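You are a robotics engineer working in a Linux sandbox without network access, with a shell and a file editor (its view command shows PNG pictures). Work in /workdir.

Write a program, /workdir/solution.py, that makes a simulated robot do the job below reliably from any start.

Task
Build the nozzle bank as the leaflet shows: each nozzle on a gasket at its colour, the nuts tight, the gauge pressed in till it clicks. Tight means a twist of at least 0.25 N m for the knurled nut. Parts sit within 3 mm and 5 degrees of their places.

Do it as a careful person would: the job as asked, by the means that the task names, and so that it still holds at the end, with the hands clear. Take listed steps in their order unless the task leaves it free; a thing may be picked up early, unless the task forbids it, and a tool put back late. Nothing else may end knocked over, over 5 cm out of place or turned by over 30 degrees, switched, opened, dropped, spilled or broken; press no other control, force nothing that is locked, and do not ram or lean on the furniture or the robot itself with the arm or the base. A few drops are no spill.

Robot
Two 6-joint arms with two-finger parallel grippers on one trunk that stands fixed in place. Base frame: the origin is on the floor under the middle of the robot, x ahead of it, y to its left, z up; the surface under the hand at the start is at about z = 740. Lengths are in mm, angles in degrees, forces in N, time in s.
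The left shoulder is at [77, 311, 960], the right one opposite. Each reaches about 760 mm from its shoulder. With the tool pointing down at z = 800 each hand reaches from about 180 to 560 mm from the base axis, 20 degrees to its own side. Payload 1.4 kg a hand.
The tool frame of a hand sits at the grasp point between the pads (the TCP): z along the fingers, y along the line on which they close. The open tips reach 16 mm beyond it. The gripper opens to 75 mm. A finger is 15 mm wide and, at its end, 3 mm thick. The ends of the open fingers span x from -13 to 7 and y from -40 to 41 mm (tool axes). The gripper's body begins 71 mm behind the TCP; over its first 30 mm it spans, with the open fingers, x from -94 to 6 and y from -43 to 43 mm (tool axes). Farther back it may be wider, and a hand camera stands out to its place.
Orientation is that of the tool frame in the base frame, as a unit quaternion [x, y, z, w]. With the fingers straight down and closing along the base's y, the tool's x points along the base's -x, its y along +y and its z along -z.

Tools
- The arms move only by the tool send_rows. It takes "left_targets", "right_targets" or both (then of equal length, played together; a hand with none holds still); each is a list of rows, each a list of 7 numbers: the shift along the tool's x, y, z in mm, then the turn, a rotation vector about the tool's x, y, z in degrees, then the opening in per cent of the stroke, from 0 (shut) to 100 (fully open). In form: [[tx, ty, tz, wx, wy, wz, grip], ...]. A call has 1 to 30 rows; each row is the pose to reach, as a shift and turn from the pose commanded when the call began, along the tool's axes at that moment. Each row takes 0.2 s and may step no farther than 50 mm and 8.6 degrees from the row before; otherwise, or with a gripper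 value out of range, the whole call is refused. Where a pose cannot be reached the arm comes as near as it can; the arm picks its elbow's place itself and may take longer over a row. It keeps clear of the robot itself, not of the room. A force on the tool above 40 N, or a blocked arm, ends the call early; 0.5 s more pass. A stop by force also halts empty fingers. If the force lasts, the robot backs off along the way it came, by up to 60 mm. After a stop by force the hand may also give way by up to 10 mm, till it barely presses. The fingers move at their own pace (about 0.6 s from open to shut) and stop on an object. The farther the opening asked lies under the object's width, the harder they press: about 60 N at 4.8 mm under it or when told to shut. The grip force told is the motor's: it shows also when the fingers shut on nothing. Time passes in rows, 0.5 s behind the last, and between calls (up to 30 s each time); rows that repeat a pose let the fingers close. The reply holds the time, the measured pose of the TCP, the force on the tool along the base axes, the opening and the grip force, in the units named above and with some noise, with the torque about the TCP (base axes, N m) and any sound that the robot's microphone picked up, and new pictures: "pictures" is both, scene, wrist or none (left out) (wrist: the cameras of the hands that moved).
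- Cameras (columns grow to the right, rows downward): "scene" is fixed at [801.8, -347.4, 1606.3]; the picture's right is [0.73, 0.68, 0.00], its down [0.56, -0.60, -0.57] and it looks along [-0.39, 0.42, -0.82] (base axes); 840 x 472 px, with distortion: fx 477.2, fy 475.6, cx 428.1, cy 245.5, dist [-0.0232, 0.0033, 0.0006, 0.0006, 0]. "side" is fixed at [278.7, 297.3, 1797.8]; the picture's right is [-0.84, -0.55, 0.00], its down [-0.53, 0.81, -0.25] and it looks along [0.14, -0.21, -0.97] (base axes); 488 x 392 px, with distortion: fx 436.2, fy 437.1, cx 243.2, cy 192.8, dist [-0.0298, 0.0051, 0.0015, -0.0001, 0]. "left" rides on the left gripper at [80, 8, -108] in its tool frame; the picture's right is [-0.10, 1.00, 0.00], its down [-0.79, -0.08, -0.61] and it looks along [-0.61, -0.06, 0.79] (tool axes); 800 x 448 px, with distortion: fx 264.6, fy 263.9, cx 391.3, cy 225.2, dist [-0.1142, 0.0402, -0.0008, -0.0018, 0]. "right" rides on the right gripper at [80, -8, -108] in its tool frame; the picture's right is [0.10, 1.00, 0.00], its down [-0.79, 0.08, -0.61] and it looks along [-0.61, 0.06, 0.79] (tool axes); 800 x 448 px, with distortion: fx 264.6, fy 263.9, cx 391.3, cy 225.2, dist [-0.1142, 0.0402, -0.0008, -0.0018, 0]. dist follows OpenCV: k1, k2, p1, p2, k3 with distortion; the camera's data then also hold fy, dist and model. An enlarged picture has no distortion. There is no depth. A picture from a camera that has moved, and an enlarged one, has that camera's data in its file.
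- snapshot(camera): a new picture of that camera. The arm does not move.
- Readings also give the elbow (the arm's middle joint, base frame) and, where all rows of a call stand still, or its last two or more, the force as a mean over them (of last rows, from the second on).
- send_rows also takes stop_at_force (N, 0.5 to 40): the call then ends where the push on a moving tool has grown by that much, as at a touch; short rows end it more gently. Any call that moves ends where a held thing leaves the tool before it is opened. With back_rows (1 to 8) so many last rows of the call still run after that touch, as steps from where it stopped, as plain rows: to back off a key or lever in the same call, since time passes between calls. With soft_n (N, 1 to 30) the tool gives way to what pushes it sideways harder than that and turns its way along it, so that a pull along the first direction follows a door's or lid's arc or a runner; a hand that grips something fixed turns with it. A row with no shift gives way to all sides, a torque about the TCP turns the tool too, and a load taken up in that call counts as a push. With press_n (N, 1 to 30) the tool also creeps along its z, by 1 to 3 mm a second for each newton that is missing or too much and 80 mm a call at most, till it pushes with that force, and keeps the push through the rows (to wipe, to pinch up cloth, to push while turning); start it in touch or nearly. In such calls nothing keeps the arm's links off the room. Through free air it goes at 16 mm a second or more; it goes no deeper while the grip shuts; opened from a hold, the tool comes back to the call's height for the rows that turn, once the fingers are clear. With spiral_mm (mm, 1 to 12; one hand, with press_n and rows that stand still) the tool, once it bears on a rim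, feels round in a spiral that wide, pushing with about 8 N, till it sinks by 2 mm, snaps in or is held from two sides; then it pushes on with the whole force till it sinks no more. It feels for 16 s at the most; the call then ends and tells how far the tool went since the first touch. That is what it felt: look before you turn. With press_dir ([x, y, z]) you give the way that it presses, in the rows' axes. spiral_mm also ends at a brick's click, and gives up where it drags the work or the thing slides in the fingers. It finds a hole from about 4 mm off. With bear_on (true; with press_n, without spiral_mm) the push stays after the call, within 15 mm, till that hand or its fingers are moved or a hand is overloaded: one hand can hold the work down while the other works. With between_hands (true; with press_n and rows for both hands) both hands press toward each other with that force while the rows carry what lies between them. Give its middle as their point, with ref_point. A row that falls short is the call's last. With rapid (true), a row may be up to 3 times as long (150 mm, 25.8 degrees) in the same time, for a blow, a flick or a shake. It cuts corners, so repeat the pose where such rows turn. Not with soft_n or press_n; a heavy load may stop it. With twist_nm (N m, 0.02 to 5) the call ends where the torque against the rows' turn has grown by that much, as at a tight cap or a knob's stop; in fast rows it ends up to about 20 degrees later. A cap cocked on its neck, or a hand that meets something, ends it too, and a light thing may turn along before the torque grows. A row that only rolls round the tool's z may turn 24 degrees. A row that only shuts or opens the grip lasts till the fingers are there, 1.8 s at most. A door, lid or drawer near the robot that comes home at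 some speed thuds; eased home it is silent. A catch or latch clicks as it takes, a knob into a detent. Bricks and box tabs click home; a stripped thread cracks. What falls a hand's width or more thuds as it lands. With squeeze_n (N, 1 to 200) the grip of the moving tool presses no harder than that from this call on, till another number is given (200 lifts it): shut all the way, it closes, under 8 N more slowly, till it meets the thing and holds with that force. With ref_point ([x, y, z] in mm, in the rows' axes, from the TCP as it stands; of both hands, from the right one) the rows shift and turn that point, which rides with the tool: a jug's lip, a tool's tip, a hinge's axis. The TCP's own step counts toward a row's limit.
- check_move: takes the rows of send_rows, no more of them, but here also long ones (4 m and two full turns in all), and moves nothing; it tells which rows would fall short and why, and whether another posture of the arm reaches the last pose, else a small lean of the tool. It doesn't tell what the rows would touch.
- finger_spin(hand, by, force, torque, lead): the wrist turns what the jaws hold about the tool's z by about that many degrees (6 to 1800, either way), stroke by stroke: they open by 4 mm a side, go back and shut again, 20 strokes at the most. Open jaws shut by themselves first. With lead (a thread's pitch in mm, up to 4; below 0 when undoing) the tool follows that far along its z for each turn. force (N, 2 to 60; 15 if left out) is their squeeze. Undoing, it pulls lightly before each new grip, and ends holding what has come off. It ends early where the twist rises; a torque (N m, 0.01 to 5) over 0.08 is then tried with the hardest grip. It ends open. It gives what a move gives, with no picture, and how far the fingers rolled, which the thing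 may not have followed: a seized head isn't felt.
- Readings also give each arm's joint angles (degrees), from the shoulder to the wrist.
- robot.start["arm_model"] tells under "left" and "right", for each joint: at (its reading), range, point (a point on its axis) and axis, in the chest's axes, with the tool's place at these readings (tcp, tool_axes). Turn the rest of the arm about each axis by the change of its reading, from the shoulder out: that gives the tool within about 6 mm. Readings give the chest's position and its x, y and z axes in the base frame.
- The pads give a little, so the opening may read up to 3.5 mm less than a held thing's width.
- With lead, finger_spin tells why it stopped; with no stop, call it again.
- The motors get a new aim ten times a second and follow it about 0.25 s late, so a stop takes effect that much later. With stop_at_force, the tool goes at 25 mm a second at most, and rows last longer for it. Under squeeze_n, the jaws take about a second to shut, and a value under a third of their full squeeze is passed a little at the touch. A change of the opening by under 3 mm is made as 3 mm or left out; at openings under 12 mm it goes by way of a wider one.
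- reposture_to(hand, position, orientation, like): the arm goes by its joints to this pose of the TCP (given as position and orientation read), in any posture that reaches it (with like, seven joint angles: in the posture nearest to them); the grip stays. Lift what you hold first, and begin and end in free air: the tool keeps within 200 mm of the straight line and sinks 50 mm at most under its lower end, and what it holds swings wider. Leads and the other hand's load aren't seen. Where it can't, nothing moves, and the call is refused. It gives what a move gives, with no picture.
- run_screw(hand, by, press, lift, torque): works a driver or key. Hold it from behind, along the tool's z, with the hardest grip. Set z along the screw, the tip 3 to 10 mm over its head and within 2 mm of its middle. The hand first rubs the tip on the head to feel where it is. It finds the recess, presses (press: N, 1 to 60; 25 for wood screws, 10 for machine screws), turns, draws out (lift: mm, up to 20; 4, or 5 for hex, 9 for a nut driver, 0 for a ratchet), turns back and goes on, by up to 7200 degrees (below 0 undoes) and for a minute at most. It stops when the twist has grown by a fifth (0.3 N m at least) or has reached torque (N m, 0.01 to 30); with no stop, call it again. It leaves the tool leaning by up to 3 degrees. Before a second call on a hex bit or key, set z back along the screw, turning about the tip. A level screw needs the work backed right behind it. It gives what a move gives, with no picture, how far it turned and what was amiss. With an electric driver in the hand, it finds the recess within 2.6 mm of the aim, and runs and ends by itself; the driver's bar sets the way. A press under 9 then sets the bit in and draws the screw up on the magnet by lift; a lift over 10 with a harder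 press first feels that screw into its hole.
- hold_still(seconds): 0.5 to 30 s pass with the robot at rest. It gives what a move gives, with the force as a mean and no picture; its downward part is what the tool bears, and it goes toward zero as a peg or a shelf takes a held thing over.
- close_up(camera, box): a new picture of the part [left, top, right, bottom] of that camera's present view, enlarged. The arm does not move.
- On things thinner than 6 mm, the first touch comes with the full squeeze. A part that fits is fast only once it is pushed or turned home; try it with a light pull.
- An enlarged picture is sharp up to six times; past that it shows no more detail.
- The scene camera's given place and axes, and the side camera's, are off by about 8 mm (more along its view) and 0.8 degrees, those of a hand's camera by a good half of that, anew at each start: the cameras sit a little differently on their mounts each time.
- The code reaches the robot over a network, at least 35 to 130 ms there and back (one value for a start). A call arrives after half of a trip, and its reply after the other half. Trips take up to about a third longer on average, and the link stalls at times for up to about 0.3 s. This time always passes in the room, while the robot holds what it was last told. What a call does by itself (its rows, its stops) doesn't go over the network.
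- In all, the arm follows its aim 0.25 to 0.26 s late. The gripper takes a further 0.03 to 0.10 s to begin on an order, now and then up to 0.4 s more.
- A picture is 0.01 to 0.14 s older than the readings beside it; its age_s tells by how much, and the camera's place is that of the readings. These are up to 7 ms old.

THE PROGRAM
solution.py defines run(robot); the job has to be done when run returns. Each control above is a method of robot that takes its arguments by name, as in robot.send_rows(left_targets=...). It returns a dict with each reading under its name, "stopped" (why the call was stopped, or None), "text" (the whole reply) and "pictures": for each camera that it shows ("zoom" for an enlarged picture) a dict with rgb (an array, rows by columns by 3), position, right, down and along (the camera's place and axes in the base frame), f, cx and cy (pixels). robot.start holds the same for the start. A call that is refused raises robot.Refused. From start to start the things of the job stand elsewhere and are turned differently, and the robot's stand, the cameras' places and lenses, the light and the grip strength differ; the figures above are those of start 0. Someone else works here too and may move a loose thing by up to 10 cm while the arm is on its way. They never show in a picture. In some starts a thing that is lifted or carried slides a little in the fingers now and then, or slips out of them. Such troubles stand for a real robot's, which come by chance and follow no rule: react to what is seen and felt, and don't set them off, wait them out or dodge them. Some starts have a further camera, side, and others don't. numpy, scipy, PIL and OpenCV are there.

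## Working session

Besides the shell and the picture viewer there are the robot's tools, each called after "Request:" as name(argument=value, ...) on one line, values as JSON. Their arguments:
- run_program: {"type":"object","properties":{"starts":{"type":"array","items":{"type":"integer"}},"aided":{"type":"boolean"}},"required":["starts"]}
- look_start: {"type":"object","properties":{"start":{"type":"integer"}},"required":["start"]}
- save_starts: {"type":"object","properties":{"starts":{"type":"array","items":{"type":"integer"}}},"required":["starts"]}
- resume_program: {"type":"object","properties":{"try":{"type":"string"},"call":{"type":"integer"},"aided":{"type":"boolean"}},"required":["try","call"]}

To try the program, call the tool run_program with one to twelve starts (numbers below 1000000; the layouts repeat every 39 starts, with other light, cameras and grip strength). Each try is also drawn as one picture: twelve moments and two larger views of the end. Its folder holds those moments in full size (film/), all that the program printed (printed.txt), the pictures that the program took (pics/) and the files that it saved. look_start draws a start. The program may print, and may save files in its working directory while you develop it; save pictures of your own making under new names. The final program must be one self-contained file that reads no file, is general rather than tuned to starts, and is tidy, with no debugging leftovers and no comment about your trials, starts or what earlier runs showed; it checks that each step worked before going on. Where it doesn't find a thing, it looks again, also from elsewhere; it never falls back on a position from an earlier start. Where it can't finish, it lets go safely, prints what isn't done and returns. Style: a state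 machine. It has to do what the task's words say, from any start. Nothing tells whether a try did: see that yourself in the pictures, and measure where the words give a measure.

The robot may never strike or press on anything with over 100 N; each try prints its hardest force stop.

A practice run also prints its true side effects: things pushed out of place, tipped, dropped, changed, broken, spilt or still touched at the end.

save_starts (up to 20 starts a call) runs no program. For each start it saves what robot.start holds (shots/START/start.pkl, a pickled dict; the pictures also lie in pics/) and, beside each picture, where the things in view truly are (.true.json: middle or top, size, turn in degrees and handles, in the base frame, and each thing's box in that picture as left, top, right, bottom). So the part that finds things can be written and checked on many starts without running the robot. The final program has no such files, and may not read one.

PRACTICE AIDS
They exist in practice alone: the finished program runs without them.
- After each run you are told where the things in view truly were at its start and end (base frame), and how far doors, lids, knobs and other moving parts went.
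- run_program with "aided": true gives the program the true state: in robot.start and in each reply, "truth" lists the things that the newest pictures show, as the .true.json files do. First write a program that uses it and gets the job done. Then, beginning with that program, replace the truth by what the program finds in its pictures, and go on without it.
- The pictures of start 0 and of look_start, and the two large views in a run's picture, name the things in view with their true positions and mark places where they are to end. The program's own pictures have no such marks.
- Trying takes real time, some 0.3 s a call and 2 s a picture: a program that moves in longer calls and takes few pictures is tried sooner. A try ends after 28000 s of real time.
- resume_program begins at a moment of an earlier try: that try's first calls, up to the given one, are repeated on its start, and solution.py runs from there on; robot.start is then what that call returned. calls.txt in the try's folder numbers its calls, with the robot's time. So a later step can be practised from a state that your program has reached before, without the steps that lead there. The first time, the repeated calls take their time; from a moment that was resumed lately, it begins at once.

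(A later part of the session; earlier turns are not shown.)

```bash
cd /workdir && cat src/d_arm.py src/e_world.py
```

```text
# ---------------------------------------------------------------------------- arms

JOINTS = [0, 1, 3, 4, 5, 6]
STIFFNESS = np.radians([80, 80, 80, 10, 10, 10])         # N m per degree
FRICTION = np.array([0.35, 0.75, 0.65, 0.55, 0.45, 0.4])  # degrees that a joint trails its aim
BACKLASH = np.array([0.15, 0, 0, 0, 0.08, 0.05])          # half the play behind the motor
# Deviations to expect: base, camera, joint zeros, sag per N m, backlash.
ERROR_SPREAD = np.r_[15, 15, 8, 1, 1, 1.5, 6, 6, 6, 1, 1, 2, [2] * 6, 0, 0.1, 0.15, 0.6, 0.8, 0, 0.4 * BACKLASH]


Shot = namedtuple("Shot", "picture q play opening")


class Chain:
    """The joints of an arm as its motors see them. Takes one posture or a stack."""

    def __init__(self, model, chest):
        self.zero = np.array(model["at"])[JOINTS]
        self.low, self.high = np.array(model["range"])[JOINTS].T
        self.points = np.array(model["point"])[JOINTS] + chest
        self.axes = unit(np.array(model["axis"])[JOINTS])
        self.tool = Pose(np.array(model["tcp"]) + chest, turn(turn_vector(np.array(model["tool_axes"]).T)))

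    def forward(self, q):
        """The tool's pose, and the place and axis of each joint."""
        turns = turn(self.axes * (q - self.zero)[..., None])
        shifts = self.points - apply(turns, self.points)
        rotation, shift, points, axes = np.eye(3), np.zeros(3), [], []
        for k in range(6):
            shift, rotation = shift + apply(rotation, shifts[..., k, :]), rotation @ turns[..., k, :, :]
            points.append(shift + rotation @ self.points[k])
            axes.append(rotation @ self.axes[k])
        return Pose(shift, rotation) @ self.tool, np.stack(points, -2), np.stack(axes, -2)

    def pose(self, q):
        return self.forward(q)[0]

    def jacobian(self, q):
        """The tool's pose, and its step for one degree of each joint."""
        pose, points, axes = self.forward(q)
        shifts = np.radians(np.cross(axes, pose.p[..., None, :] - points))
        return pose, transposed(np.concatenate([shifts, axes], -1))

    def solve(self, goal, q, margin=3.0):
        """The posture for a tool pose, searched from q, and whether it gets there."""
        weights = np.array([1, 1, 1, 3, 3, 3])
        for _ in range(25):
            pose, jacobian = self.jacobian(q)
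            error, jacobian = goal.minus(pose) * weights, jacobian * weights[:, None]
            if norm(error).max() < 0.02:
                break
            normal = transposed(jacobian) @ jacobian + 0.02 * np.eye(6)
            step = np.linalg.solve(normal, transposed(jacobian) @ error[..., None])[..., 0]
            step /= np.maximum(1, abs(step).max(-1, keepdims=True) / 20)
            q = np.clip(q + step, self.low + margin, self.high - margin)
        return q, norm(error) < 0.3

    def torques(self, q, load):
        """What the joints bear of the arm's own weight and of a load on the tool, in N m."""
        pose, points, axes = self.forward(q)
        joint = np.moveaxis(points, -2, 0)
        weights = [(13, (joint[1] + joint[2]) / 2, 2), (10, (joint[2] + joint[3]) / 2, 3), (4.5, joint[4], 4),
                   (3.5, joint[5], 5), (7, pose.p + pose.R @ [-44, 0, -100], 6), (load, pose.p, 6)]
        return sum((np.cross(place[..., None, :] - points, -Z * weight) * axes).sum(-1) * (np.arange(6) < bearers)
                   for weight, place, bearers in weights) / 1000


class Arm:
    """One arm: where its hand truly is, and how to get it somewhere in spite of soft joints."""

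    def __init__(self, robot, name):
        self.robot, self.name, self.side = robot, name, 1 if name == "left" else -1
        self.chain = Chain(robot.start["arm_model"][name], np.array(robot.start["chest position"]))
        self.base = self.chain.points[0]
        along, right = unit([-0.6092, -0.0603 * self.side, 0.7908]), unit([-0.0985 * self.side, 0.9951, 0])
        lens_axes = turn(turn_vector(np.array([right, np.cross(along, right), along]).T))
        self.design_mount = self.mount = Pose([80, 8 * self.side, -108], lens_axes)
        self.errors, self.sightings = np.zeros(len(ERROR_SPREAD)), []
        self.friction, self.trim, self.play = FRICTION.copy(), np.zeros(6), np.zeros(6)
        self.grip, self.load, self.held, self.heard = 100.0, 0.0, None, ""
        self.q = self.posture_in(robot.start)
        self.take(robot.start)
        self.aim = self.q.copy()

    # Readings.

    def posture_in(self, reply):
        """The joint angles, sharpened by the tool pose, which is read more finely."""
        q = np.array(reply[f"{self.name}_joint angles"])[JOINTS]
        read = Pose(reply[f"{self.name}_position"], Rotation.from_quat(reply[f"{self.name}_orientation"]).as_matrix())
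        pose, jacobian = self.chain.jacobian(q)
        return q + np.linalg.lstsq(np.vstack([jacobian, np.eye(6)]), np.r_[read.minus(pose), np.zeros(6)], None)[0]

    def take(self, reply, passed=()):
        """Takes a reply in; passed are the postures on the way, which the backlash remembers."""
        for q in [*passed, self.posture_in(reply)]:
            self.play = np.clip(self.play - (q - self.q) / np.maximum(self.backlash, 0.01), -1, 1)
            self.q = q
        self.reply, self.opening = reply, reply[f"{self.name}_grip_width"]
        self.heard += reply.get("heard") or ""

    # The calibrated model. Link angles are those behind the backlash.

    @property
    def backlash(self):
        return BACKLASH + self.errors[24:]

    @property
    def links(self):
        return self.q + self.play * self.backlash

    def bends(self, links, errors):
        return errors[12:18] + errors[18:24] * self.chain.torques(links, self.load)

    def ends(self, errors):
        """The true base against the believed one, and the true camera in the believed tool."""
        return Pose().moved(errors[:6], self.base), self.design_mount.moved(errors[6:12])

    def camera_at(self, links, errors):
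        base, camera = self.ends(errors)
        return base @ self.chain.pose(links + self.bends(links, errors)) @ camera

    def tool_at(self, links):
        return self.camera_at(links, self.errors) @ self.mount.inverse()

    @property
    def tool(self):
        return self.tool_at(self.links)

    def solve(self, tools, near=None):
        """Link angles for true tool poses, and which of them are in reach."""
        base, camera = self.ends(self.errors)
        goal = base.inverse() @ tools @ self.mount @ camera.inverse()
        if near is None:
            outward = azimuth(goal.p + goal.R @ [-44, 0, -180] - self.base)
            roll = np.clip(wrap(azimuth(goal.R[..., 1]) - 90 - outward), -100, 100)
            near = np.stack(np.broadcast_arrays(-outward, 35, 90, 40, 90, roll), -1)
        bent, reached = self.chain.solve(goal, near, margin=0)
        links = bent - self.bends(bent, self.errors)
        links = bent - self.bends(links, self.errors)
        inside = (links > self.chain.low + [2, 2, 8, 2, 2, 2]) & (links < self.chain.high - [2, 2, 25, 2, 2, 2])
        return links, reached & inside.all(-1)

    def strain(self, links):
        """A cost that grows as a posture nears the joints' limits or the end of the reach."""
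        spare = np.minimum(links - self.chain.low, self.chain.high - [0, 0, 23, 0, 0, 0] - links)
        return ((1 - spare / [15, 15, 25, 15, 15, 25]).clip(0) ** 2).sum(-1)

    def clears_itself(self, links, opening):
        """Whether the robot, going by its own readings, finds the hand clear of its beam."""
        hand = hand_shape(round(opening))
        return BEAM.distance(self.chain.pose(links)(np.vstack([hand.body, hand.fingers]))).min(-1) > 5

    def calibrate(self, shot, camera, information):
        """Adds the camera pose measured in a shot and fits the arm's errors to all so far."""
        self.sightings.append((shot.q, shot.play, camera.p, camera.R, information))
        q, play, places, axes, information = map(np.array, zip(*self.sightings))
        covariance = np.linalg.inv(information + 1e-3 * np.eye(6)) + np.diag([0.25] * 3 + [0.006] * 3)
        whitening = transposed(np.linalg.cholesky(np.linalg.inv(covariance)))

        def misfit(shares):
            errors = shares * ERROR_SPREAD
            cameras = self.camera_at(q + play * (BACKLASH + errors[24:]), errors)
            return np.r_[apply(whitening, Pose(places, axes).minus(cameras)).ravel(), shares]

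        start = self.errors / np.maximum(ERROR_SPREAD, 1e-9)
        self.errors = least_squares(misfit, start, loss="soft_l1", f_scale=2, max_nfev=15).x * ERROR_SPREAD

    # Pictures.

    def shoot(self):
        """A new picture, with the readings that go with it."""
        self.send(self.aim[None], pictures="wrist")
        self.shot = Shot(self.reply["pictures"][self.name], self.q, self.play, self.opening)
        return self.shot

    def view_of(self, shot):
        tool = self.tool_at(shot.q + shot.play * self.backlash)
        return View.of(shot.picture, tool @ self.mount, [(hand_shape(round(shot.opening)), tool)])

    def look(self):
        return self.view_of(self.shoot())

    def zoom(self, points):
        """An enlarged picture of the part of the last view that holds these points."""
        view = self.view_of(self.shot)
        pixels, size = view.project(points), view.image.size
        half = size * np.clip(((pixels.max(0) - pixels.min(0)) / size).max() / 2, 0.09, 0.49)
        middle = np.clip((pixels.max(0) + pixels.min(0)) / 2, half + 1, size - half - 1)
        box = [int(edge) for edge in (*(middle - half), *(middle + half))]
        return self.view_of(self.shot._replace(picture=self.robot.close_up(camera=self.name, box=box)["pictures"]["zoom"]))

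    def find_mount(self, shots):
        """Where the camera sits on the gripper, from the outlines of the fingers."""
        sights = [Sight(View.of(s.picture, self.design_mount), hand_shape(round(s.opening, 1))) for s in shots]
        spread, pivot = np.array([5, 5, 5, 0.5, 0.5, 0.5]), self.design_mount.p
        starts = [Matcher([sight], pivot).search([Pose()], spread, 600, 1)[0][0] for sight in sights[:4]]
        fit = best_of(Matcher(sights, pivot).refine(start, Pose(), spread, (5, 4, 3, 2, 2, 2)) for start in starts)
        self.mount = fit.pose.inverse() @ self.design_mount
        return fit.score

    # Moves.

    def aims_for(self, path, push):
        """What to tell the motors so that the links take this path and push with that force."""
        way = np.clip(np.diff(np.vstack([self.links, path]), axis=0) / 0.06, -1, 1)
        lead = way * (self.friction + self.backlash) - (1 - abs(way)) * self.play * self.backlash
        jacobian = self.chain.jacobian(path)[1]
        torques = np.degrees(apply(transposed(jacobian[:, :3]), push + self.load * Z)) / 1000
        return path + lead + self.trim + torques / STIFFNESS, way[-1]

    def follow(self, path, push=np.zeros(3), hold=1, learn=False, **options):
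        """Takes the links along a path, one row of it at a time."""
        path = np.array(path)
        aims, way = self.aims_for(path, push)
        self.send(np.vstack([aims, *[aims[-1:]] * hold]), path[:-1], **options)
        if learn:
            miss = np.clip(path[-1] - self.links, -1.5, 1.5) * (abs(way) == 1)
            self.trim += 0.35 * miss
            self.friction = np.clip(self.friction + 0.12 * miss * way, 0.4 * FRICTION, 2 * FRICTION)

    def send(self, aims, passed=(), **options):
        rows = [self.aim]
        for aim in np.clip(aims, self.chain.low + 0.3, self.chain.high - 0.3):
            step = self.chain.pose(aim).minus(self.chain.pose(rows[-1]))
            count = int(max(norm(step[:3]) / 42, norm(step[3:]) / 7.2)) + 1
            rows += list(np.linspace(rows[-1], aim, count + 1)[1:])
        for first in range(1, len(rows), 30):
            batch, last = np.array(rows[first:first + 30]), first + 30 >= len(rows)
            steps = (self.chain.pose(self.aim).inverse() @ self.chain.pose(batch)).minus(Pose())
            targets = np.c_[steps, np.full(len(batch), self.grip)].tolist()
            reply = self.robot.send_rows(**{f"{self.name}_targets": targets}, **(options if last else {}))
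            self.take(reply, passed if last else ())
            self.aim = batch[-1]
            if reply["stopped"] or "out of reach" in reply["text"]:
                self.aim = self.q.copy()
                raise Setback(f"the {self.name} arm was stopped: {reply['stopped'] or 'out of reach'}")

    def straight(self, goal, pace, start=None):
        """Link angles along the straight way to a tool pose, pace mm apart."""
        start = self.links if start is None else start
        here = self.tool_at(start)
        step = goal.minus(here)
        count = int(max(norm(step[:3]) / pace, norm(step[3:]) / 4)) + 1
        shares = np.arange(1, count + 1)[:, None] / count
        path, reached = self.solve(here.moved(shares * step), np.tile(start, (count, 1)))
        if not reached.all():
            raise Setback(f"the {self.name} arm does not reach that far")
        return path

    def slide(self, goal, pace=8, **options):
        self.follow(self.straight(goal, pace), **options)

    def settle(self, goal, back, tolerance, point):
        """Brings a point of the tool over its goal, by the same short approach again and again.

        Small steps only make the joints stick and jump, but an approach repeats well.
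        """
        for attempt in range(9):
            behind = self.straight(goal.shifted(back), 15)
            swerve = behind[-1] - [0.7, 0, 0, 0, 1.2, 1.2]
            self.follow([*behind[:-1], swerve, swerve, *self.straight(goal, 7, behind[-1])])
            miss = goal(point) - self.tool(point)
            if norm(miss * [1, 1, 0.4]) < tolerance + 0.1 * attempt:
                return
            step = np.r_[miss, 0.4 * goal.minus(self.tool)[3:]]
            jacobian = self.chain.jacobian(self.q)[1]
            gain = max(0.8 - 0.2 * attempt, 0.35)
            self.trim += gain * np.linalg.solve(jacobian.T @ jacobian + 0.02 * np.eye(6), jacobian.T @ step)

    def set_opening(self, opening, **options):
        self.grip = float(np.clip(opening / 0.75, 0, 100))
        self.send(np.tile(self.aim, (3, 1)), **options)

    def back_off(self, distance):
        """Raises the hand, then tells the motors anew where to be."""
        up = self.chain.pose(self.q).R.T @ unit(Z - self.tool.axis)
        rows = [[*(up * step), 0, 0, 0, self.grip] for step in np.linspace(0, distance, 9)[1:]]
        self.take(self.robot.send_rows(**{f"{self.name}_targets": rows + rows[-1:]}))
        aim = self.aims_for(self.links[None], np.zeros(3))[0][0]
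        pose = self.chain.pose(aim)
        self.aim = self.q.copy()
        self.take(self.robot.reposture_to(hand=self.name, position=pose.p.tolist(), like=np.insert(aim, 2, 0).tolist(),
                                          orientation=Rotation.from_matrix(pose.R).as_quat().tolist()))
        self.aim = aim


# ---------------------------------------------------------------------------- world

TALLEST_PART = 42


class Grip:
    """How a round thing is taken: across its width, at a point of its own and a point of the pads."""

    def __init__(self, width, point, pad, squeeze, above, give=0, leans=range(-180, 180, 6)):
        self.width, self.squeeze, self.opening = width, squeeze, width + 13
        self.point, self.pad = np.array(point, float), np.array([pad[0], 0, pad[1]])
        self.above = above   # how far back the fingertips are clear of its top
        self.give = give     # how much sooner they may meet what it lies on
        self.leans = leans   # tilts of the tool against its axis at which the pads meet nothing else of it

    def in_hand(self, lean, spin=0.0):
        """The thing in the tool frame, with the tool so tilted and turned against it."""
        return Pose(self.pad, transposed(tool_axes(spin, lean))) @ Pose(-self.point)


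BOSS_GRIPS = {port: Grip(32.5, (x, PORT_Y, 43.5), (1, 10.5), 200, 15, 0, range(0, 47, 4)) for port, x in PORT_X.items()}
GRIPS = {GASKET: Grip(29, 2 * Z, (1.5, 11), 22, 9, 6.5), NUT: Grip(40.6, 15.5 * Z, (0.5, 9.5), 25, 16),
         GAUGE: Grip(41, 29.5 * Z, (0.5, 9.5), 200, 18), BLOCK: BOSS_GRIPS["blue"],
         **{shape: Grip(20, 30 * Z, (0.5, 9.5), 20, 21, 0, range(-120, 91, 6)) for shape in NOZZLES.values()}}


class Thing:
    def __init__(self, name, shape, pose=None):
        self.name, self.shape, self.pose, self.grip = name, shape, pose, GRIPS.get(shape)
        self.in_hand = None   # its pose in the tool frame while it is held
        self.port = None      # where on the block it has been seen to sit
        self.fast = False     # screwed tight or clicked in

    @property
    def middle(self):
        return self.pose(self.shape.middle)


class World:
    """What is known of the bench, and how much room it leaves a hand."""

    def __init__(self, board):
        self.board = Thing("board", BOARD, board)
        self.fixtures = [Thing("beam", BEAM, Pose()),
                         Thing("leaflet", LEAFLET, board @ Pose([175, 0, -8], about(Y, 18)))]
        self.block = Thing("block", BLOCK)
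        self.gaskets = [Thing("gasket", GASKET) for _ in PORT_X]
        self.nozzles = [Thing(f"{colour} nozzle", shape) for colour, shape in NOZZLES.items()]
        self.nuts = [Thing("nut", NUT) for _ in PORT_X]
        self.gauge = Thing("gauge", GAUGE)
        self.parts = [*self.gaskets, *self.nozzles, *self.nuts, self.gauge]
        self.doubts = []   # spots where a part was thought to be, but was not to be had

    def things(self, without=()):
        everything = [self.board, self.block, *self.parts]
        return [t for t in everything if t.pose is not None and not t.in_hand and t not in without]

    def loose(self):
        return [part for part in self.things([self.board, self.block]) if not part.port]

    def place_block(self, pose):
        """Notes a new pose of the block, and of all that sits on it."""
        for part in self.parts:
            if part.port:
                part.pose = pose @ self.block.pose.inverse() @ part.pose
        self.block.pose = pose

    def covers(self, without=()):
        return [(t.shape, t.pose) for t in self.things([self.board, *without]) + self.fixtures[:1]]

    def ground(self, points, rim=0.0):
        """The height of the table or board under these points."""
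        local = self.board.pose.inverse()(points)
        return np.where((abs(local[..., :2]) < BoardShape.HALF[:2] + rim).all(-1), BOARD_Z, TABLE_Z)

    def grounded(self, shape, pose):
        """The pose, raised or lowered till the shape just touches the ground."""
        hull = pose(shape.hull)
        return pose.shifted((self.ground(hull) - hull[:, 2]).max() * Z)

    def rest(self, shape, spot, tilt=0, towards=0):
        """A part at rest with its middle over a spot and its top tilted in a direction."""
        axes = about(Z, towards) @ about(Y, tilt)
        return self.grounded(shape, Pose(spot - axes @ shape.middle, axes))

    def on_edge(self, shape, spot):
        return self.ground(spot, shape.reach + 4) != self.ground(spot, -shape.reach - 4)

    def perches(self, shape, spot):
        """Other ways for a part to stand about a spot: on a post, in the holder, or half on the board."""
        places = {GASKET: BoardShape.POSTS, GAUGE: [BoardShape.HOLDER]}.get(shape, [])
        poses = [self.board.pose @ Pose(place) for place in places]
        poses = [pose for pose in poses if norm((pose.p - spot)[:2]) < 20]
        if self.on_edge(shape, spot):
            local = self.board.pose.inverse()(spot)
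            side = np.argmax((abs(local) - BoardShape.HALF)[:2])
            outward = azimuth(self.board.pose.R[:, side] * local[side])
            poses += [self.rest(shape, spot, 18, outward), self.rest(shape, spot, 18, outward + 180)]
            poses += [Pose(np.r_[spot[:2], z]) for z in (TABLE_Z, BOARD_Z)]
        return poses

    def at_rest(self, shape, pose):
        """The plain way of resting that a fitted pose stands for, if any."""
        middle = pose(shape.middle)
        tilt = min(shape.rests, key=lambda rest: abs(rest - pose.tilt))
        ways = [self.rest(shape, middle, tilt, azimuth(pose.axis)), *self.perches(shape, middle)]
        ways = [way.shifted((middle - way(shape.middle)) * [1, 1, 0]) for way in ways]
        gaps = [norm(way(shape.middle) - middle) / 3.5 + angle(way.axis, pose.axis) / 9 for way in ways]
        way = ways[np.argmin(gaps)]
        return way if min(gaps) < 1.3 and abs(way.tilt - tilt) < 1 else None

    def room(self, points, things):
        """For each set of points, its least distance to the things, up to 30 mm."""
        room = np.full(points.shape[:-1], 30.0)
        for thing in things:
            near = norm(points - thing.middle) < thing.shape.reach + 30
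            if near.any():
                room[near] = np.minimum(room[near], thing.shape.distance(thing.pose.inverse()(points[near])))
        return room.min(-1)

    def way_down(self, thing, pose):
        """How far a thing can sink from a pose till it meets the ground or something on it."""
        hull = pose(thing.shape.hull)
        depths = np.arange(0, max((hull[:, 2] - self.ground(hull)).min(), 0) + 1, 1.0)
        blocked = self.room(hull - depths[:, None, None] * Z, self.things([thing])) < 0
        return depths[np.argmax(blocked)] if blocked.any() else depths[-1]

    def way_out(self, part):
        """How far a part must rise to be clear of what it is stuck on."""
        tops = [other.pose(other.shape.hull)[:, 2].max() for other in self.things([part, self.board, self.block])
                if norm((other.middle - part.middle)[:2]) < 12]
        return max([22] + [top + 12 - part.pose.p[2] for top in tops])

    def clearance(self, tools, opening, taken=None, load=(), give=0.0):
        """The spare room of a hand at these poses, beyond what it needs to be safe.

        The fingers and the points of their load may come close to the ground and to the thing
        that is being taken. They may be stopped by something under them, as far as they give.
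        """
        hand = hand_shape(round(opening))
        body, tips = tools(hand.body), tools(np.vstack([hand.fingers, *load])) + give * Z
        return np.min([self.room(body, self.things() + self.fixtures) - 7, body[..., 2].min(-1) - TABLE_Z - 7,
                       self.room(tips, self.things([self.board, taken]) + self.fixtures) - 2.5], 0)

    def lifted(self, arm, links, height):
        """A posture above this one, drawn in or leaned as far as the reach demands."""
        tool = arm.tool_at(links)
        outward = unit((tool.p - arm.base) * [1, 1, 0])
        options = grid([0, 30, 60, 100, 150], [0, 8, 16, 28, 40])
        options = options[np.argsort(options @ [1, 3.1])]
        steps = np.c_[max(0, height - tool.p[2]) * Z - options[:, :1] * outward, options[:, 1:] * np.cross(outward, Z)]
        steps = np.vstack([steps + np.r_[away * X, 0, 0, 0] for away in (0, 40, 80, 130)])
        tools = tool.moved(steps)
        postures, reached = arm.solve(tools, np.tile(links, (len(steps), 1)))
        reached &= self.room(tools(hand_shape(75).body), self.fixtures) > 15
        return postures[reached][0] if reached.any() else links

    def travel(self, arm, goal):
        """Takes the arm to a posture by the lowest way that clears everything."""
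        for height in (0, 835, 865, 905, 955):
            stops = [arm.links, *(self.lifted(arm, q, height) for q in (arm.links, goal) if height), goal]
            path = []
            for a, b in zip(stops, stops[1:]):
                step = arm.tool_at(b).minus(arm.tool_at(a))
                count = int(max(norm(step[:3]) / 30, norm(step[3:]) / 5, abs(b - a).max() / 7)) + 1
                path += list(np.linspace(a, b, count + 1)[1:])
            if self.way_is_roomy(arm, np.array([arm.links, *path])):
                return arm.follow(path, learn=True)
        raise Setback(f"there is no free way for the {arm.name} arm")

    def way_is_roomy(self, arm, path):
        """Whether a quick move keeps well clear, or near its ends as clear as it is there."""
        tools = arm.tool_at(np.vstack([*np.linspace(path[:-1], path[1:], 3, endpoint=False, axis=1), path[-1]]))
        load = [arm.held.in_hand(arm.held.shape.hull)] if arm.held else []
        lowest = tools(np.vstack([hand_shape(round(arm.opening)).fingers, *load]))[..., 2].min(1)
        room = np.minimum(self.clearance(tools, arm.opening, None, load), lowest - BOARD_Z - TALLEST_PART)
        from_ends = [min(room[end], 0) - 1 + 0.5 * norm((tools.p - tools.p[end])[:, :2]) for end in (0, -1)]
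        return (room >= np.minimum(18, np.minimum(*from_ends))).all()
```

```bash
cd /workdir && cat src/f_search.py src/g_plan.py
```

```text
# ---------------------------------------------------------------------------- finding things

FOUND = 0.42     # the score from which a fit counts
SPOT_Z = 754.0   # the height at which the bench is mapped


class Search:
    """Finds the block and the loose parts in a set of views."""

    CELL = 3.0

    def __init__(self, world, views):
        self.world, self.views = world, views
        x, y, _ = world.board.pose.p
        self.xs, self.ys = x + np.arange(-400, 180, self.CELL), y + np.arange(-570, 570, self.CELL)

    def fused(self, z, measure):
        """A map of the bench at a height: some measure of the pictures, averaged over the views."""
        points = grid(self.xs, self.ys, [z]).reshape(len(self.xs), len(self.ys), 3)
        total, weights = 0, 0.05
        for view in self.views:
            image, shown = view.plan(self.xs, self.ys, z)
            sight = view.camera.p - points
            weight = shown * (400 * view.focal[0] * sight[..., 2] / norm(sight) ** 3) ** 2
            total, weights = total + weight * measure(image, shown), weights + weight
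        return total / weights

    def sights(self, shape, pose, without=(), count=3):
        """The sights that show a place best."""
        middle, covers = pose(shape.middle), self.world.covers(without)
        hull = pose(shape.hull[::1 + len(shape.hull) // 40])
        merits = [view.shows(hull, covers).mean() ** 2 * view.scale(middle)
                  * np.clip(angle(view.camera.p - middle, Z), 15, 35) for view in self.views]
        chosen = [self.views[k] for k in np.argsort(merits)[::-1][:count] if merits[k] > 0.15 * max(merits) > 0]
        return [Sight(view if shape is BLOCK else view.crop(middle, 52), shape, covers) for view in chosen]

    def beam(self):
        """The robot's own beam, whose front the hands come close to."""
        sights = [Sight(view, BEAM) for view in self.views if view.camera.p[0] > 190]
        sights = [sight for sight in sights if sight.outline(Pose())[2] > 0.2]
        fit = Matcher(sights).find([Pose()], [12, 0, 1, 0, 0, 0.7]) if sights else Fit(None)
        if fit.score > 0.35:
            self.world.fixtures[0].pose = fit.pose

    def block(self):
        """The block, by the row of its four coloured labels."""
        maps = self.fused(BOARD_Z + 32, lambda image, _: np.array([image.colours[c] for c in PORT_X]))
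        maps = [cv2.GaussianBlur(m, (0, 0), 2.5) ** 0.5 for m in maps]
        guesses = []
        for yaw in range(0, 360, 4):
            offsets = np.array([[x, -24, 0] for x in PORT_X.values()]) @ about(Z, yaw).T / self.CELL
            votes = sum(np.roll(m, -offset[:2].round().astype(int), (0, 1)) for m, offset in zip(maps, offsets))
            i, j = np.unravel_index(votes.argmax(), votes.shape)
            guesses.append((votes[i, j], level(self.xs[i], self.ys[j], 0, yaw)))
        guess = self.world.grounded(BLOCK, max(guesses, key=lambda g: g[0])[1])
        sights = self.sights(BLOCK, guess, [self.world.block], 4)
        if not sights:
            return Fit(guess)
        flat, leaning = (Matcher(sights).find([guess], [6, 6, 1.5 + lean, lean, lean / 3, 2.5], 1200) for lean in (0.2, 3))
        return leaning if leaning.score > flat.score + 0.1 else flat

    def standing_out(self, image, shown):
        """Where a flattened picture shows neither bare table nor bare board."""
        lab = cv2.cvtColor(image.rgb, cv2.COLOR_RGB2Lab)
        points = grid(self.xs, self.ys, [0]).reshape(*shown.shape, 3)
        on_board = self.world.ground(points) > TABLE_Z
        grounds = [np.median(lab[shown & area], 0) for area in (on_board, ~on_board) if (shown & area).sum() > 200]
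        gaps = [norm((lab.astype(np.float32) - g) * [0.14, 1, 1]) for g in [cv2.medianBlur(lab, 23), *grounds]]
        return ramp(np.min(gaps, 0), 3, 9)

    def spots(self):
        """Places where something stands or lies, the clearest first."""
        strength = cv2.GaussianBlur(self.fused(SPOT_Z, self.standing_out), (0, 0), 2.2)
        peaks = np.argwhere((strength > 0.22) & (strength == cv2.dilate(strength, np.ones((9, 9)))))
        peaks = peaks[np.argsort(-strength[tuple(peaks.T)])]
        spots = np.c_[self.xs[peaks[:, 0]], self.ys[peaks[:, 1]], np.full(len(peaks), SPOT_Z)]
        if self.world.block.pose is not None:
            spots = spots[self.world.room(spots[:, None], [self.world.block]) > 6]
        return spots[:40]

    def spots_on_block(self):
        spots = grid(np.arange(-160, 161, 16), [-24, -8, 8, 24], [BOSS_TOP - 2])
        return self.world.block.pose(spots[BLOCK.distance(spots) > 8])

    def part(self, shape, spot, fallen):
        """The best fit of a part about a spot: standing, or with fallen in any other rest."""
        world, tilts = self.world, shape.rests[1:] if fallen else shape.rests[:1]
        guesses = [world.rest(shape, spot, tilt, towards) for tilt in tilts
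                   for towards in range(0, 360 if tilt % 180 else 1, 30)]
        on_block = spot[2] > SPOT_Z
        guesses = [guess.shifted(BLOCK_TOP * Z * on_block) for guess in guesses]
        sights = self.sights(shape, guesses[0]) if guesses else []
        if not sights or not self.has_colours(sights):
            return Fit(None)
        guesses += [] if fallen or on_block else world.perches(shape, spot)
        lean = 9 if on_block or world.on_edge(shape, spot) else 1.5
        fit = Matcher(sights).find(guesses, [6, 6, 0.3 * lean + 0.7, lean, lean, 12 if fallen else 0], 300)
        middle = fit.pose(shape.middle)
        fit.score -= 0.1 * (shape is GASKET) + 0.06 * sum(norm(middle - doubt) < 15 for doubt in world.doubts)
        fit.score -= 0.02 * max(min(abs(fit.pose.tilt - rest) for rest in shape.rests) - 24, 0)
        fit.score -= 0.1 * max(-2 - world.room(fit.pose(shape.hull), [world.block]), 0)
        return fit

    @staticmethod
    def has_colours(sights):
        """Whether the close views hold enough of the shape's chief colour to be worth a fit."""
        colour = next(iter(sights[0].shape.patches))
        return max(sight.view.image.colours[colour].mean() for sight in sights) > 0.006

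    def parts(self, missing):
        """Gives the missing parts the poses that fit best, each spot to one part."""
        for spots, fallen in product((self.spots(), self.spots_on_block()), (False, True)):
            shapes = {part.shape: None for part in missing if part.pose is None}
            free = [spot for spot in spots if not self.taken(spot)]
            fits = [(self.part(shape, spot, fallen), shape) for spot in free for shape in shapes]
            for fit, shape in sorted(fits, key=lambda pair: -pair[0].score):
                takers = [part for part in missing if part.pose is None and part.shape is shape]
                if fit.score > FOUND and fit.shown > 0.6 and takers and not self.taken(fit.pose(shape.middle)):
                    takers[0].pose = self.world.at_rest(shape, fit.pose) or fit.pose

    def taken(self, spot):
        return any(norm((part.middle - spot)[:2]) < 19 for part in self.world.parts if part.pose is not None)


# ---------------------------------------------------------------------------- planning

LOOK_BACK = 45   # how far back along the fingers a hand stands to look at its work
BLOCK_WEIGHT = 15.0


class Seat:
    """A part's place on the block, by three heights of its underside.

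    At entry it meets its guide, under caught it can only go on, and at height it is home.
    """

    HEIGHTS = {GASKET: (SPIGOT_TOP, 55.5, BOSS_TOP), NUT: (96, 53, 47.5), GAUGE: (SOCKET_TOP, 46, 38)}

    def __init__(self, port, shape):
        self.port, self.x = port, PORT_X.get(port, SOCKET_X)
        self.entry, self.caught, self.height = self.HEIGHTS.get(shape, (SPIGOT_TOP, 57, 53.7))

    def pose(self, block, height=None):
        return block.pose @ Pose([self.x, PORT_Y, self.height if height is None else height])


class Holds:
    """The ways for an arm to have its fingers round a thing at a pose, each with a cost."""

    def __init__(self, world, arm, thing, pose, rise=22, leans=None):
        self.world, self.arm, self.thing, grip = world, arm, thing, thing.grip
        if thing.shape is not BLOCK:
            pose = Pose(pose.p, about(Z, azimuth(pose.axis)) @ about(Y, pose.tilt))
        leans, spins = grid(leans or grip.leans, range(0, 360, 10)).T
        tools = pose @ grip.in_hand(leans, spins).inverse()
        wrist = tools.p + tools.R @ [-44, 0, -180] - arm.base
        roll = wrap(azimuth(tools.R[..., 1]) - 90 - azimuth(wrist))
        keep = (tools.tilt > 117) & (abs(tools.R[:, 2, 1]) < 0.42) & (abs(roll) < 125) & (norm(wrist) < 620)
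        self.leans, self.spins, self.tools = leans[keep], spins[keep], tools[keep]
        self.costs, self.links = np.zeros(keep.sum()), np.zeros((keep.sum(), 6))
        self.demand(lambda tools: tools.shifted(rise * Z))
        self.demand(lambda tools: tools.shifted(-LOOK_BACK * tools.axis))
        self.demand(lambda tools: tools)
        if len(self):
            lowest = self.tools(hand_shape(round(grip.width)).fingers)
            sunk = (world.ground(lowest) - lowest[..., 2]).max(1)
            self.costs += (180 - self.tools.tilt) / 25 + 3 * abs(self.tools.R[:, 2, 1]) + sunk.clip(0)
            self.keep(sunk < 4.5)

    def __len__(self):
        return len(self.costs)

    def keep(self, chosen):
        for name in ("leans", "spins", "tools", "costs", "links"):
            setattr(self, name, getattr(self, name)[chosen])

    def demand(self, moved):
        """Keeps the holds for which the arm reaches the moved tool poses with room to spare."""
        grip = self.thing.grip
        if len(self):
            room = self.world.clearance(moved(self.tools), grip.opening, self.thing, give=grip.give)
            self.costs += np.clip(1 - room / 10, 0, 1) ** 2
            self.keep(room > 0)
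        if len(self):
            self.links, reached = self.arm.solve(moved(self.tools), self.links if self.links.any() else None)
            self.costs += self.arm.strain(self.links)
            self.keep(reached & self.arm.clears_itself(self.links, grip.opening))


# One move of a thing: the arm, and the tool at both ends. A part may end on a seat; the block is held at a port.
Transfer = namedtuple("Transfer", "arm take put cost seat port", defaults=(None, "blue"))


class Planner:
    def __init__(self, world, arms):
        self.world, self.arms = world, arms
        self.shoulder_limit = 20.0   # N m that a shoulder is asked to bear

    def holds(self, part, pose, rise=22):
        """For each arm, its holds on the part if that stood at the pose."""
        home, part.pose = part.pose, pose
        found = [Holds(self.world, arm, part, pose, rise) for arm in self.arms]
        part.pose = home
        return found

    def holds_at(self, part, seat):
        """The holds at a seat. Those that look across the block, not along it, cost less."""
        block = self.world.block
        found = self.holds(part, seat.pose(block), seat.entry - seat.height + 20)
        for holds in found:
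            holds.costs += abs(holds.tools.R[..., 0] @ block.pose.R[:, 0])
        return found

    @staticmethod
    def pair(takes, puts, slack, seat=None):
        """The cheapest transfer whose leans at both ends differ by no more than the slack."""
        found = []
        for a, b in zip(takes, puts):
            gaps = abs(wrap(a.leans[:, None] - b.leans))
            costs = np.where(gaps <= slack, a.costs[:, None] + b.costs + gaps / 4, np.inf)
            if np.isfinite(costs).any():
                k, n = np.unravel_index(costs.argmin(), costs.shape)
                found.append(Transfer(a.arm, a.tools[k], b.tools[n], costs[k, n], seat))
        return min(found, key=lambda transfer: transfer.cost, default=None)

    def free_spots(self, part, avoid=()):
        """Open, level places in easy reach and well apart, the best first."""
        spots = grid(np.arange(290, 521, 15), np.arange(-480, 481, 15), [755])
        others = [t for t in self.world.things([part, self.world.board]) + list(avoid)]
        stands = self.world.board.pose([*BoardShape.POSTS, BoardShape.HOLDER])
        gaps = [t.shape.distance(t.pose.inverse()(spots)) - 15 * (t.shape is BLOCK) for t in others]
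        gaps = np.min(gaps + [norm(spots - stand) - 13 for stand in stands], 0)
        reach = np.min([norm((spots - arm.base)[:, :2]) for arm in self.arms], 0)
        level_ground = self.world.ground(spots, 38) == self.world.ground(spots, -30)
        costs = 3 * (90 - gaps).clip(0) + 2 * (abs(reach - 350) - 50).clip(0) + 0.4 * norm(spots - part.middle)
        chosen = []
        for k in np.argsort(costs):
            if gaps[k] > 45 and level_ground[k] and all(norm(spots[k] - spot) > 75 for spot in chosen):
                chosen.append(spots[k])
        return chosen[:12]

    def next_transfer(self, part, seat, avoid=()):
        """Brings the part to its seat, or to a better stand first; with no seat, out of the way."""
        takes = self.holds(part, part.pose)
        if not any(map(len, takes)):
            return None
        goal = self.holds_at(part, seat) if seat else None
        direct = self.pair(takes, goal, 0, seat) if seat else None
        if direct and direct.cost < 9:
            return direct
        slack = 0 if part.shape is GAUGE else 13
        spots, stands = self.free_spots(part, avoid), []
        for spot in spots:
            stands.append(self.holds(part, self.world.rest(part.shape, spot)))
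            first = self.pair(takes, stands[-1], slack)
            second = self.pair(stands[-1], goal, 0) if seat else first
            if first and second and (not direct or max(first.cost, second.cost) < direct.cost - 1.5):
                return first
        if direct or part.pose.tilt < 30:
            return direct
        for spot, tilt, towards in product(spots[:4], part.shape.rests[1:], range(0, 360, 45)):
            lying = self.holds(part, self.world.rest(part.shape, spot, tilt, towards))
            first = self.pair(takes, lying, 13)
            if first and (not seat or any(self.pair(lying, stand, slack) for stand in stands)):
                return first
        return None

    def spin(self, nut):
        """The best stroke for a nut on its port: the arm, the tool at its start, and its angle."""
        strokes = []
        for arm in self.arms:
            holds = Holds(self.world, arm, nut, Pose(nut.pose.p - 3 * Z), leans=[0])
            holds.keep(abs(holds.links[:, 5]) < 108)
            holds.keep(np.argsort(-wrap(holds.tools.yaw - 180 - azimuth(nut.pose.p - arm.base))))
            for run in np.split(np.arange(len(holds)), 1 + np.flatnonzero(abs(wrap(np.diff(holds.spins))) > 11)):
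                if len(run) > 4:
                    span = 10 * (len(run) - 1)
                    strokes.append((span / (3 + holds.costs[run].mean()), arm, holds.tools[run[0]], span))
        return max(strokes, key=lambda stroke: stroke[0])[1:] if strokes else None

    def lookout(self, port):
        """The arm and the tool pose that show a port best."""
        holds = self.holds_at(Thing("nut", NUT), Seat(port, NUT))
        found = self.pair(holds, holds, 0)
        return found and (found.arm, found.take.shifted(15 * Z - LOOK_BACK * found.take.axis))

    def put_away(self, arm):
        """A tool pose at which the arm can stand or lay what it holds on the bench."""
        part = arm.held
        lean = azimuth(part.in_hand.axis[[2, 0]] * [-1, 1])
        for tilt, spot in product(part.shape.rests, self.free_spots(part)):
            for towards in range(0, 360 if tilt % 180 else 1, 90):
                holds = Holds(self.world, arm, part, self.world.rest(part.shape, spot, tilt, towards), leans=[lean])
                if len(holds):
                    return holds.tools[holds.costs.argmin()]
        return None

    # The block.

    def in_reach(self, poses, spare=0):
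        """How hard these poses of the block are to work at; infinite where a nut cannot be spun."""
        ports = poses([[x, PORT_Y, 0] for x in (*PORT_X.values(), SOCKET_X)])
        reach = np.array([norm((ports - arm.base)[..., :2]) for arm in self.arms])
        near_beam = ports[..., 0] - self.world.fixtures[0].middle[0]
        fine = (reach.min(0)[..., :4].max(-1) < 465 - spare) & (near_beam.min(-1) > 85 + spare)
        costs = (reach - 500).clip(0).sum((0, -1)) / 120 + (140 - near_beam).clip(0).sum(-1) / 70
        return np.where(fine, costs, np.inf)

    def block_is_handy(self):
        pose = self.world.block.pose
        return pose.tilt < 2 and np.isfinite(self.in_reach(pose))

    def stations(self):
        """Places for the block on the table before the board, the best first, with the parts in the way."""
        block, parts = self.world.block, self.world.loose()
        quarter = 90 * np.sign(block.pose.yaw)
        x, y, yaw = grid(np.arange(260, 400, 8), np.arange(-140, 141, 14), quarter + np.arange(-32, 33, 8)).T
        poses = Pose(np.c_[x, y, np.full(len(x), TABLE_Z)], about(Z, yaw))
        corners = self.world.board.pose.inverse()(poses(grid([-163, 184], [-32, 32], [0])))[..., 0]
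        costs = self.in_reach(poses, 12) + abs(wrap(yaw - block.pose.yaw)) / 40
        costs[(corners.max(1) > -BoardShape.HALF[0] - 14) | (corners.min(1) < TABLE_FRONT + 15)] = np.inf
        gaps = BLOCK.distance(poses.inverse()([p.middle for p in parts])) - [p.shape.reach for p in parts]
        weights = np.array([9 if p.shape is GAUGE else 4 for p in parts])
        costs += (np.where(gaps < 16, 1, 0.4 * (1 - gaps / 45).clip(0)) * weights).sum(1)
        return [(poses[k], [p for p, gap in zip(parts, gaps[k]) if gap < 16])
                for k in np.argsort(costs)[:25] if np.isfinite(costs[k])]

    def carry_height(self, station):
        """How high the block's underside must be on its way to a station."""
        start, hull = self.world.block.pose, BLOCK.hull[BLOCK.hull[:, 2] < 8]
        way = start.moved(np.linspace(0, 1, 16)[:, None] * station.minus(start))(hull).reshape(-1, 3)
        below = [p for p in self.world.loose() if norm((way - p.middle)[:, :2]).min() < p.shape.reach + 45]
        return max([BOARD_Z + 20] + [p.pose(p.shape.hull)[:, 2].max() for p in below]) + 28

    def block_holds(self, arm, pose, port="blue"):
        """Holds on the block by a boss. Those that close along the block cost less."""
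        block = self.world.block
        block.grip = BOSS_GRIPS[port]
        holds = Holds(self.world, arm, block, pose, 4)
        holds.costs += (45 - holds.links[:, 2]).clip(0) / 12 + 2.5 * np.cos(np.radians(holds.spins)) ** 2
        return holds

    def block_transfer(self, station):
        """The best way to carry the block to a station, if it is near enough to be lifted."""
        block, height, found = self.world.block, self.carry_height(station), []
        move = station @ block.pose.inverse()
        for arm in self.arms:
            holds = self.block_holds(arm, block.pose)
            spare = self.shoulder_limit - arm.chain.torques(holds.links, BLOCK_WEIGHT)[:, 1]
            holds.costs += 2 * (1 - spare).clip(0)
            holds.keep((spare > 0) & (holds.leans < 38))
            holds.demand(lambda tools: tools.shifted((height - block.pose.p[2]) * Z))
            holds.demand(lambda tools: (move @ tools).shifted((height - TABLE_Z) * Z))
            holds.demand(lambda tools: (move @ tools).shifted(-15 * X))
            if len(holds):
                k = holds.costs.argmin()
                found.append(Transfer(arm, holds.tools[k], move @ holds.tools[k], holds.costs[k]))
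        return min(found, key=lambda transfer: transfer.cost, default=None)

    def slideways(self):
        """Places on the board that the block can be slid to, nearer to an arm, with the parts in the way."""
        world, start = self.world, self.world.block.pose
        askew = wrap(2 * (world.board.pose.yaw + 90 - start.yaw)) / 2
        steps = grid(np.arange(-150, 1, 10), np.arange(-180, 181, 20), [0], [0], [0], askew * np.array([0, 0.5, 1]))
        ways = start.moved(steps[:, None] * np.linspace(0.2, 1, 5)[:, None]).inverse()

        def gaps(point):
            return BLOCK.distance(apply(ways.R, point) + ways.p).min(1)

        ends = start.moved(steps)
        reach = np.min([norm((ends.p - arm.base)[:, :2]) for arm in self.arms], 0)
        costs = (reach - 500).clip(0) / 10 + norm(steps[:, :2]) / 60 + abs(steps[:, 5]) / 20
        costs[reach > min(norm((start.p - arm.base)[:2]) for arm in self.arms) - 12] = np.inf
        for stand in world.board.pose([*BoardShape.POSTS, BoardShape.HOLDER]):
            costs[gaps(stand) < min(30, BLOCK.distance(start.inverse()(stand)))] = np.inf
        costs[world.ground(ends.p, -45) != world.ground(start.p)] = np.inf
        parts = world.loose()
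        blocked = np.array([gaps(part.middle) < part.shape.reach + 8 for part in parts]).T
        costs += 3 * blocked.sum(1)
        return [(ends[k], [part for part, hit in zip(parts, blocked[k]) if hit])
                for k in np.argsort(costs)[:12] if np.isfinite(costs[k])]

    def block_slide(self, end):
        """The best way to slide the block to a place, by any of its bosses."""
        block, found = self.world.block, []
        move = end @ block.pose.inverse()
        for arm, port in product(self.arms, PORT_X):
            holds = self.block_holds(arm, block.pose, port)
            holds.demand(lambda tools: move @ tools)
            if len(holds):
                k = holds.costs.argmin()
                cost = holds.costs[k] + abs(PORT_X[port]) / 60
                found.append(Transfer(arm, holds.tools[k], move @ holds.tools[k], cost, port=port))
        return min(found, key=lambda transfer: transfer.cost, default=None)
```

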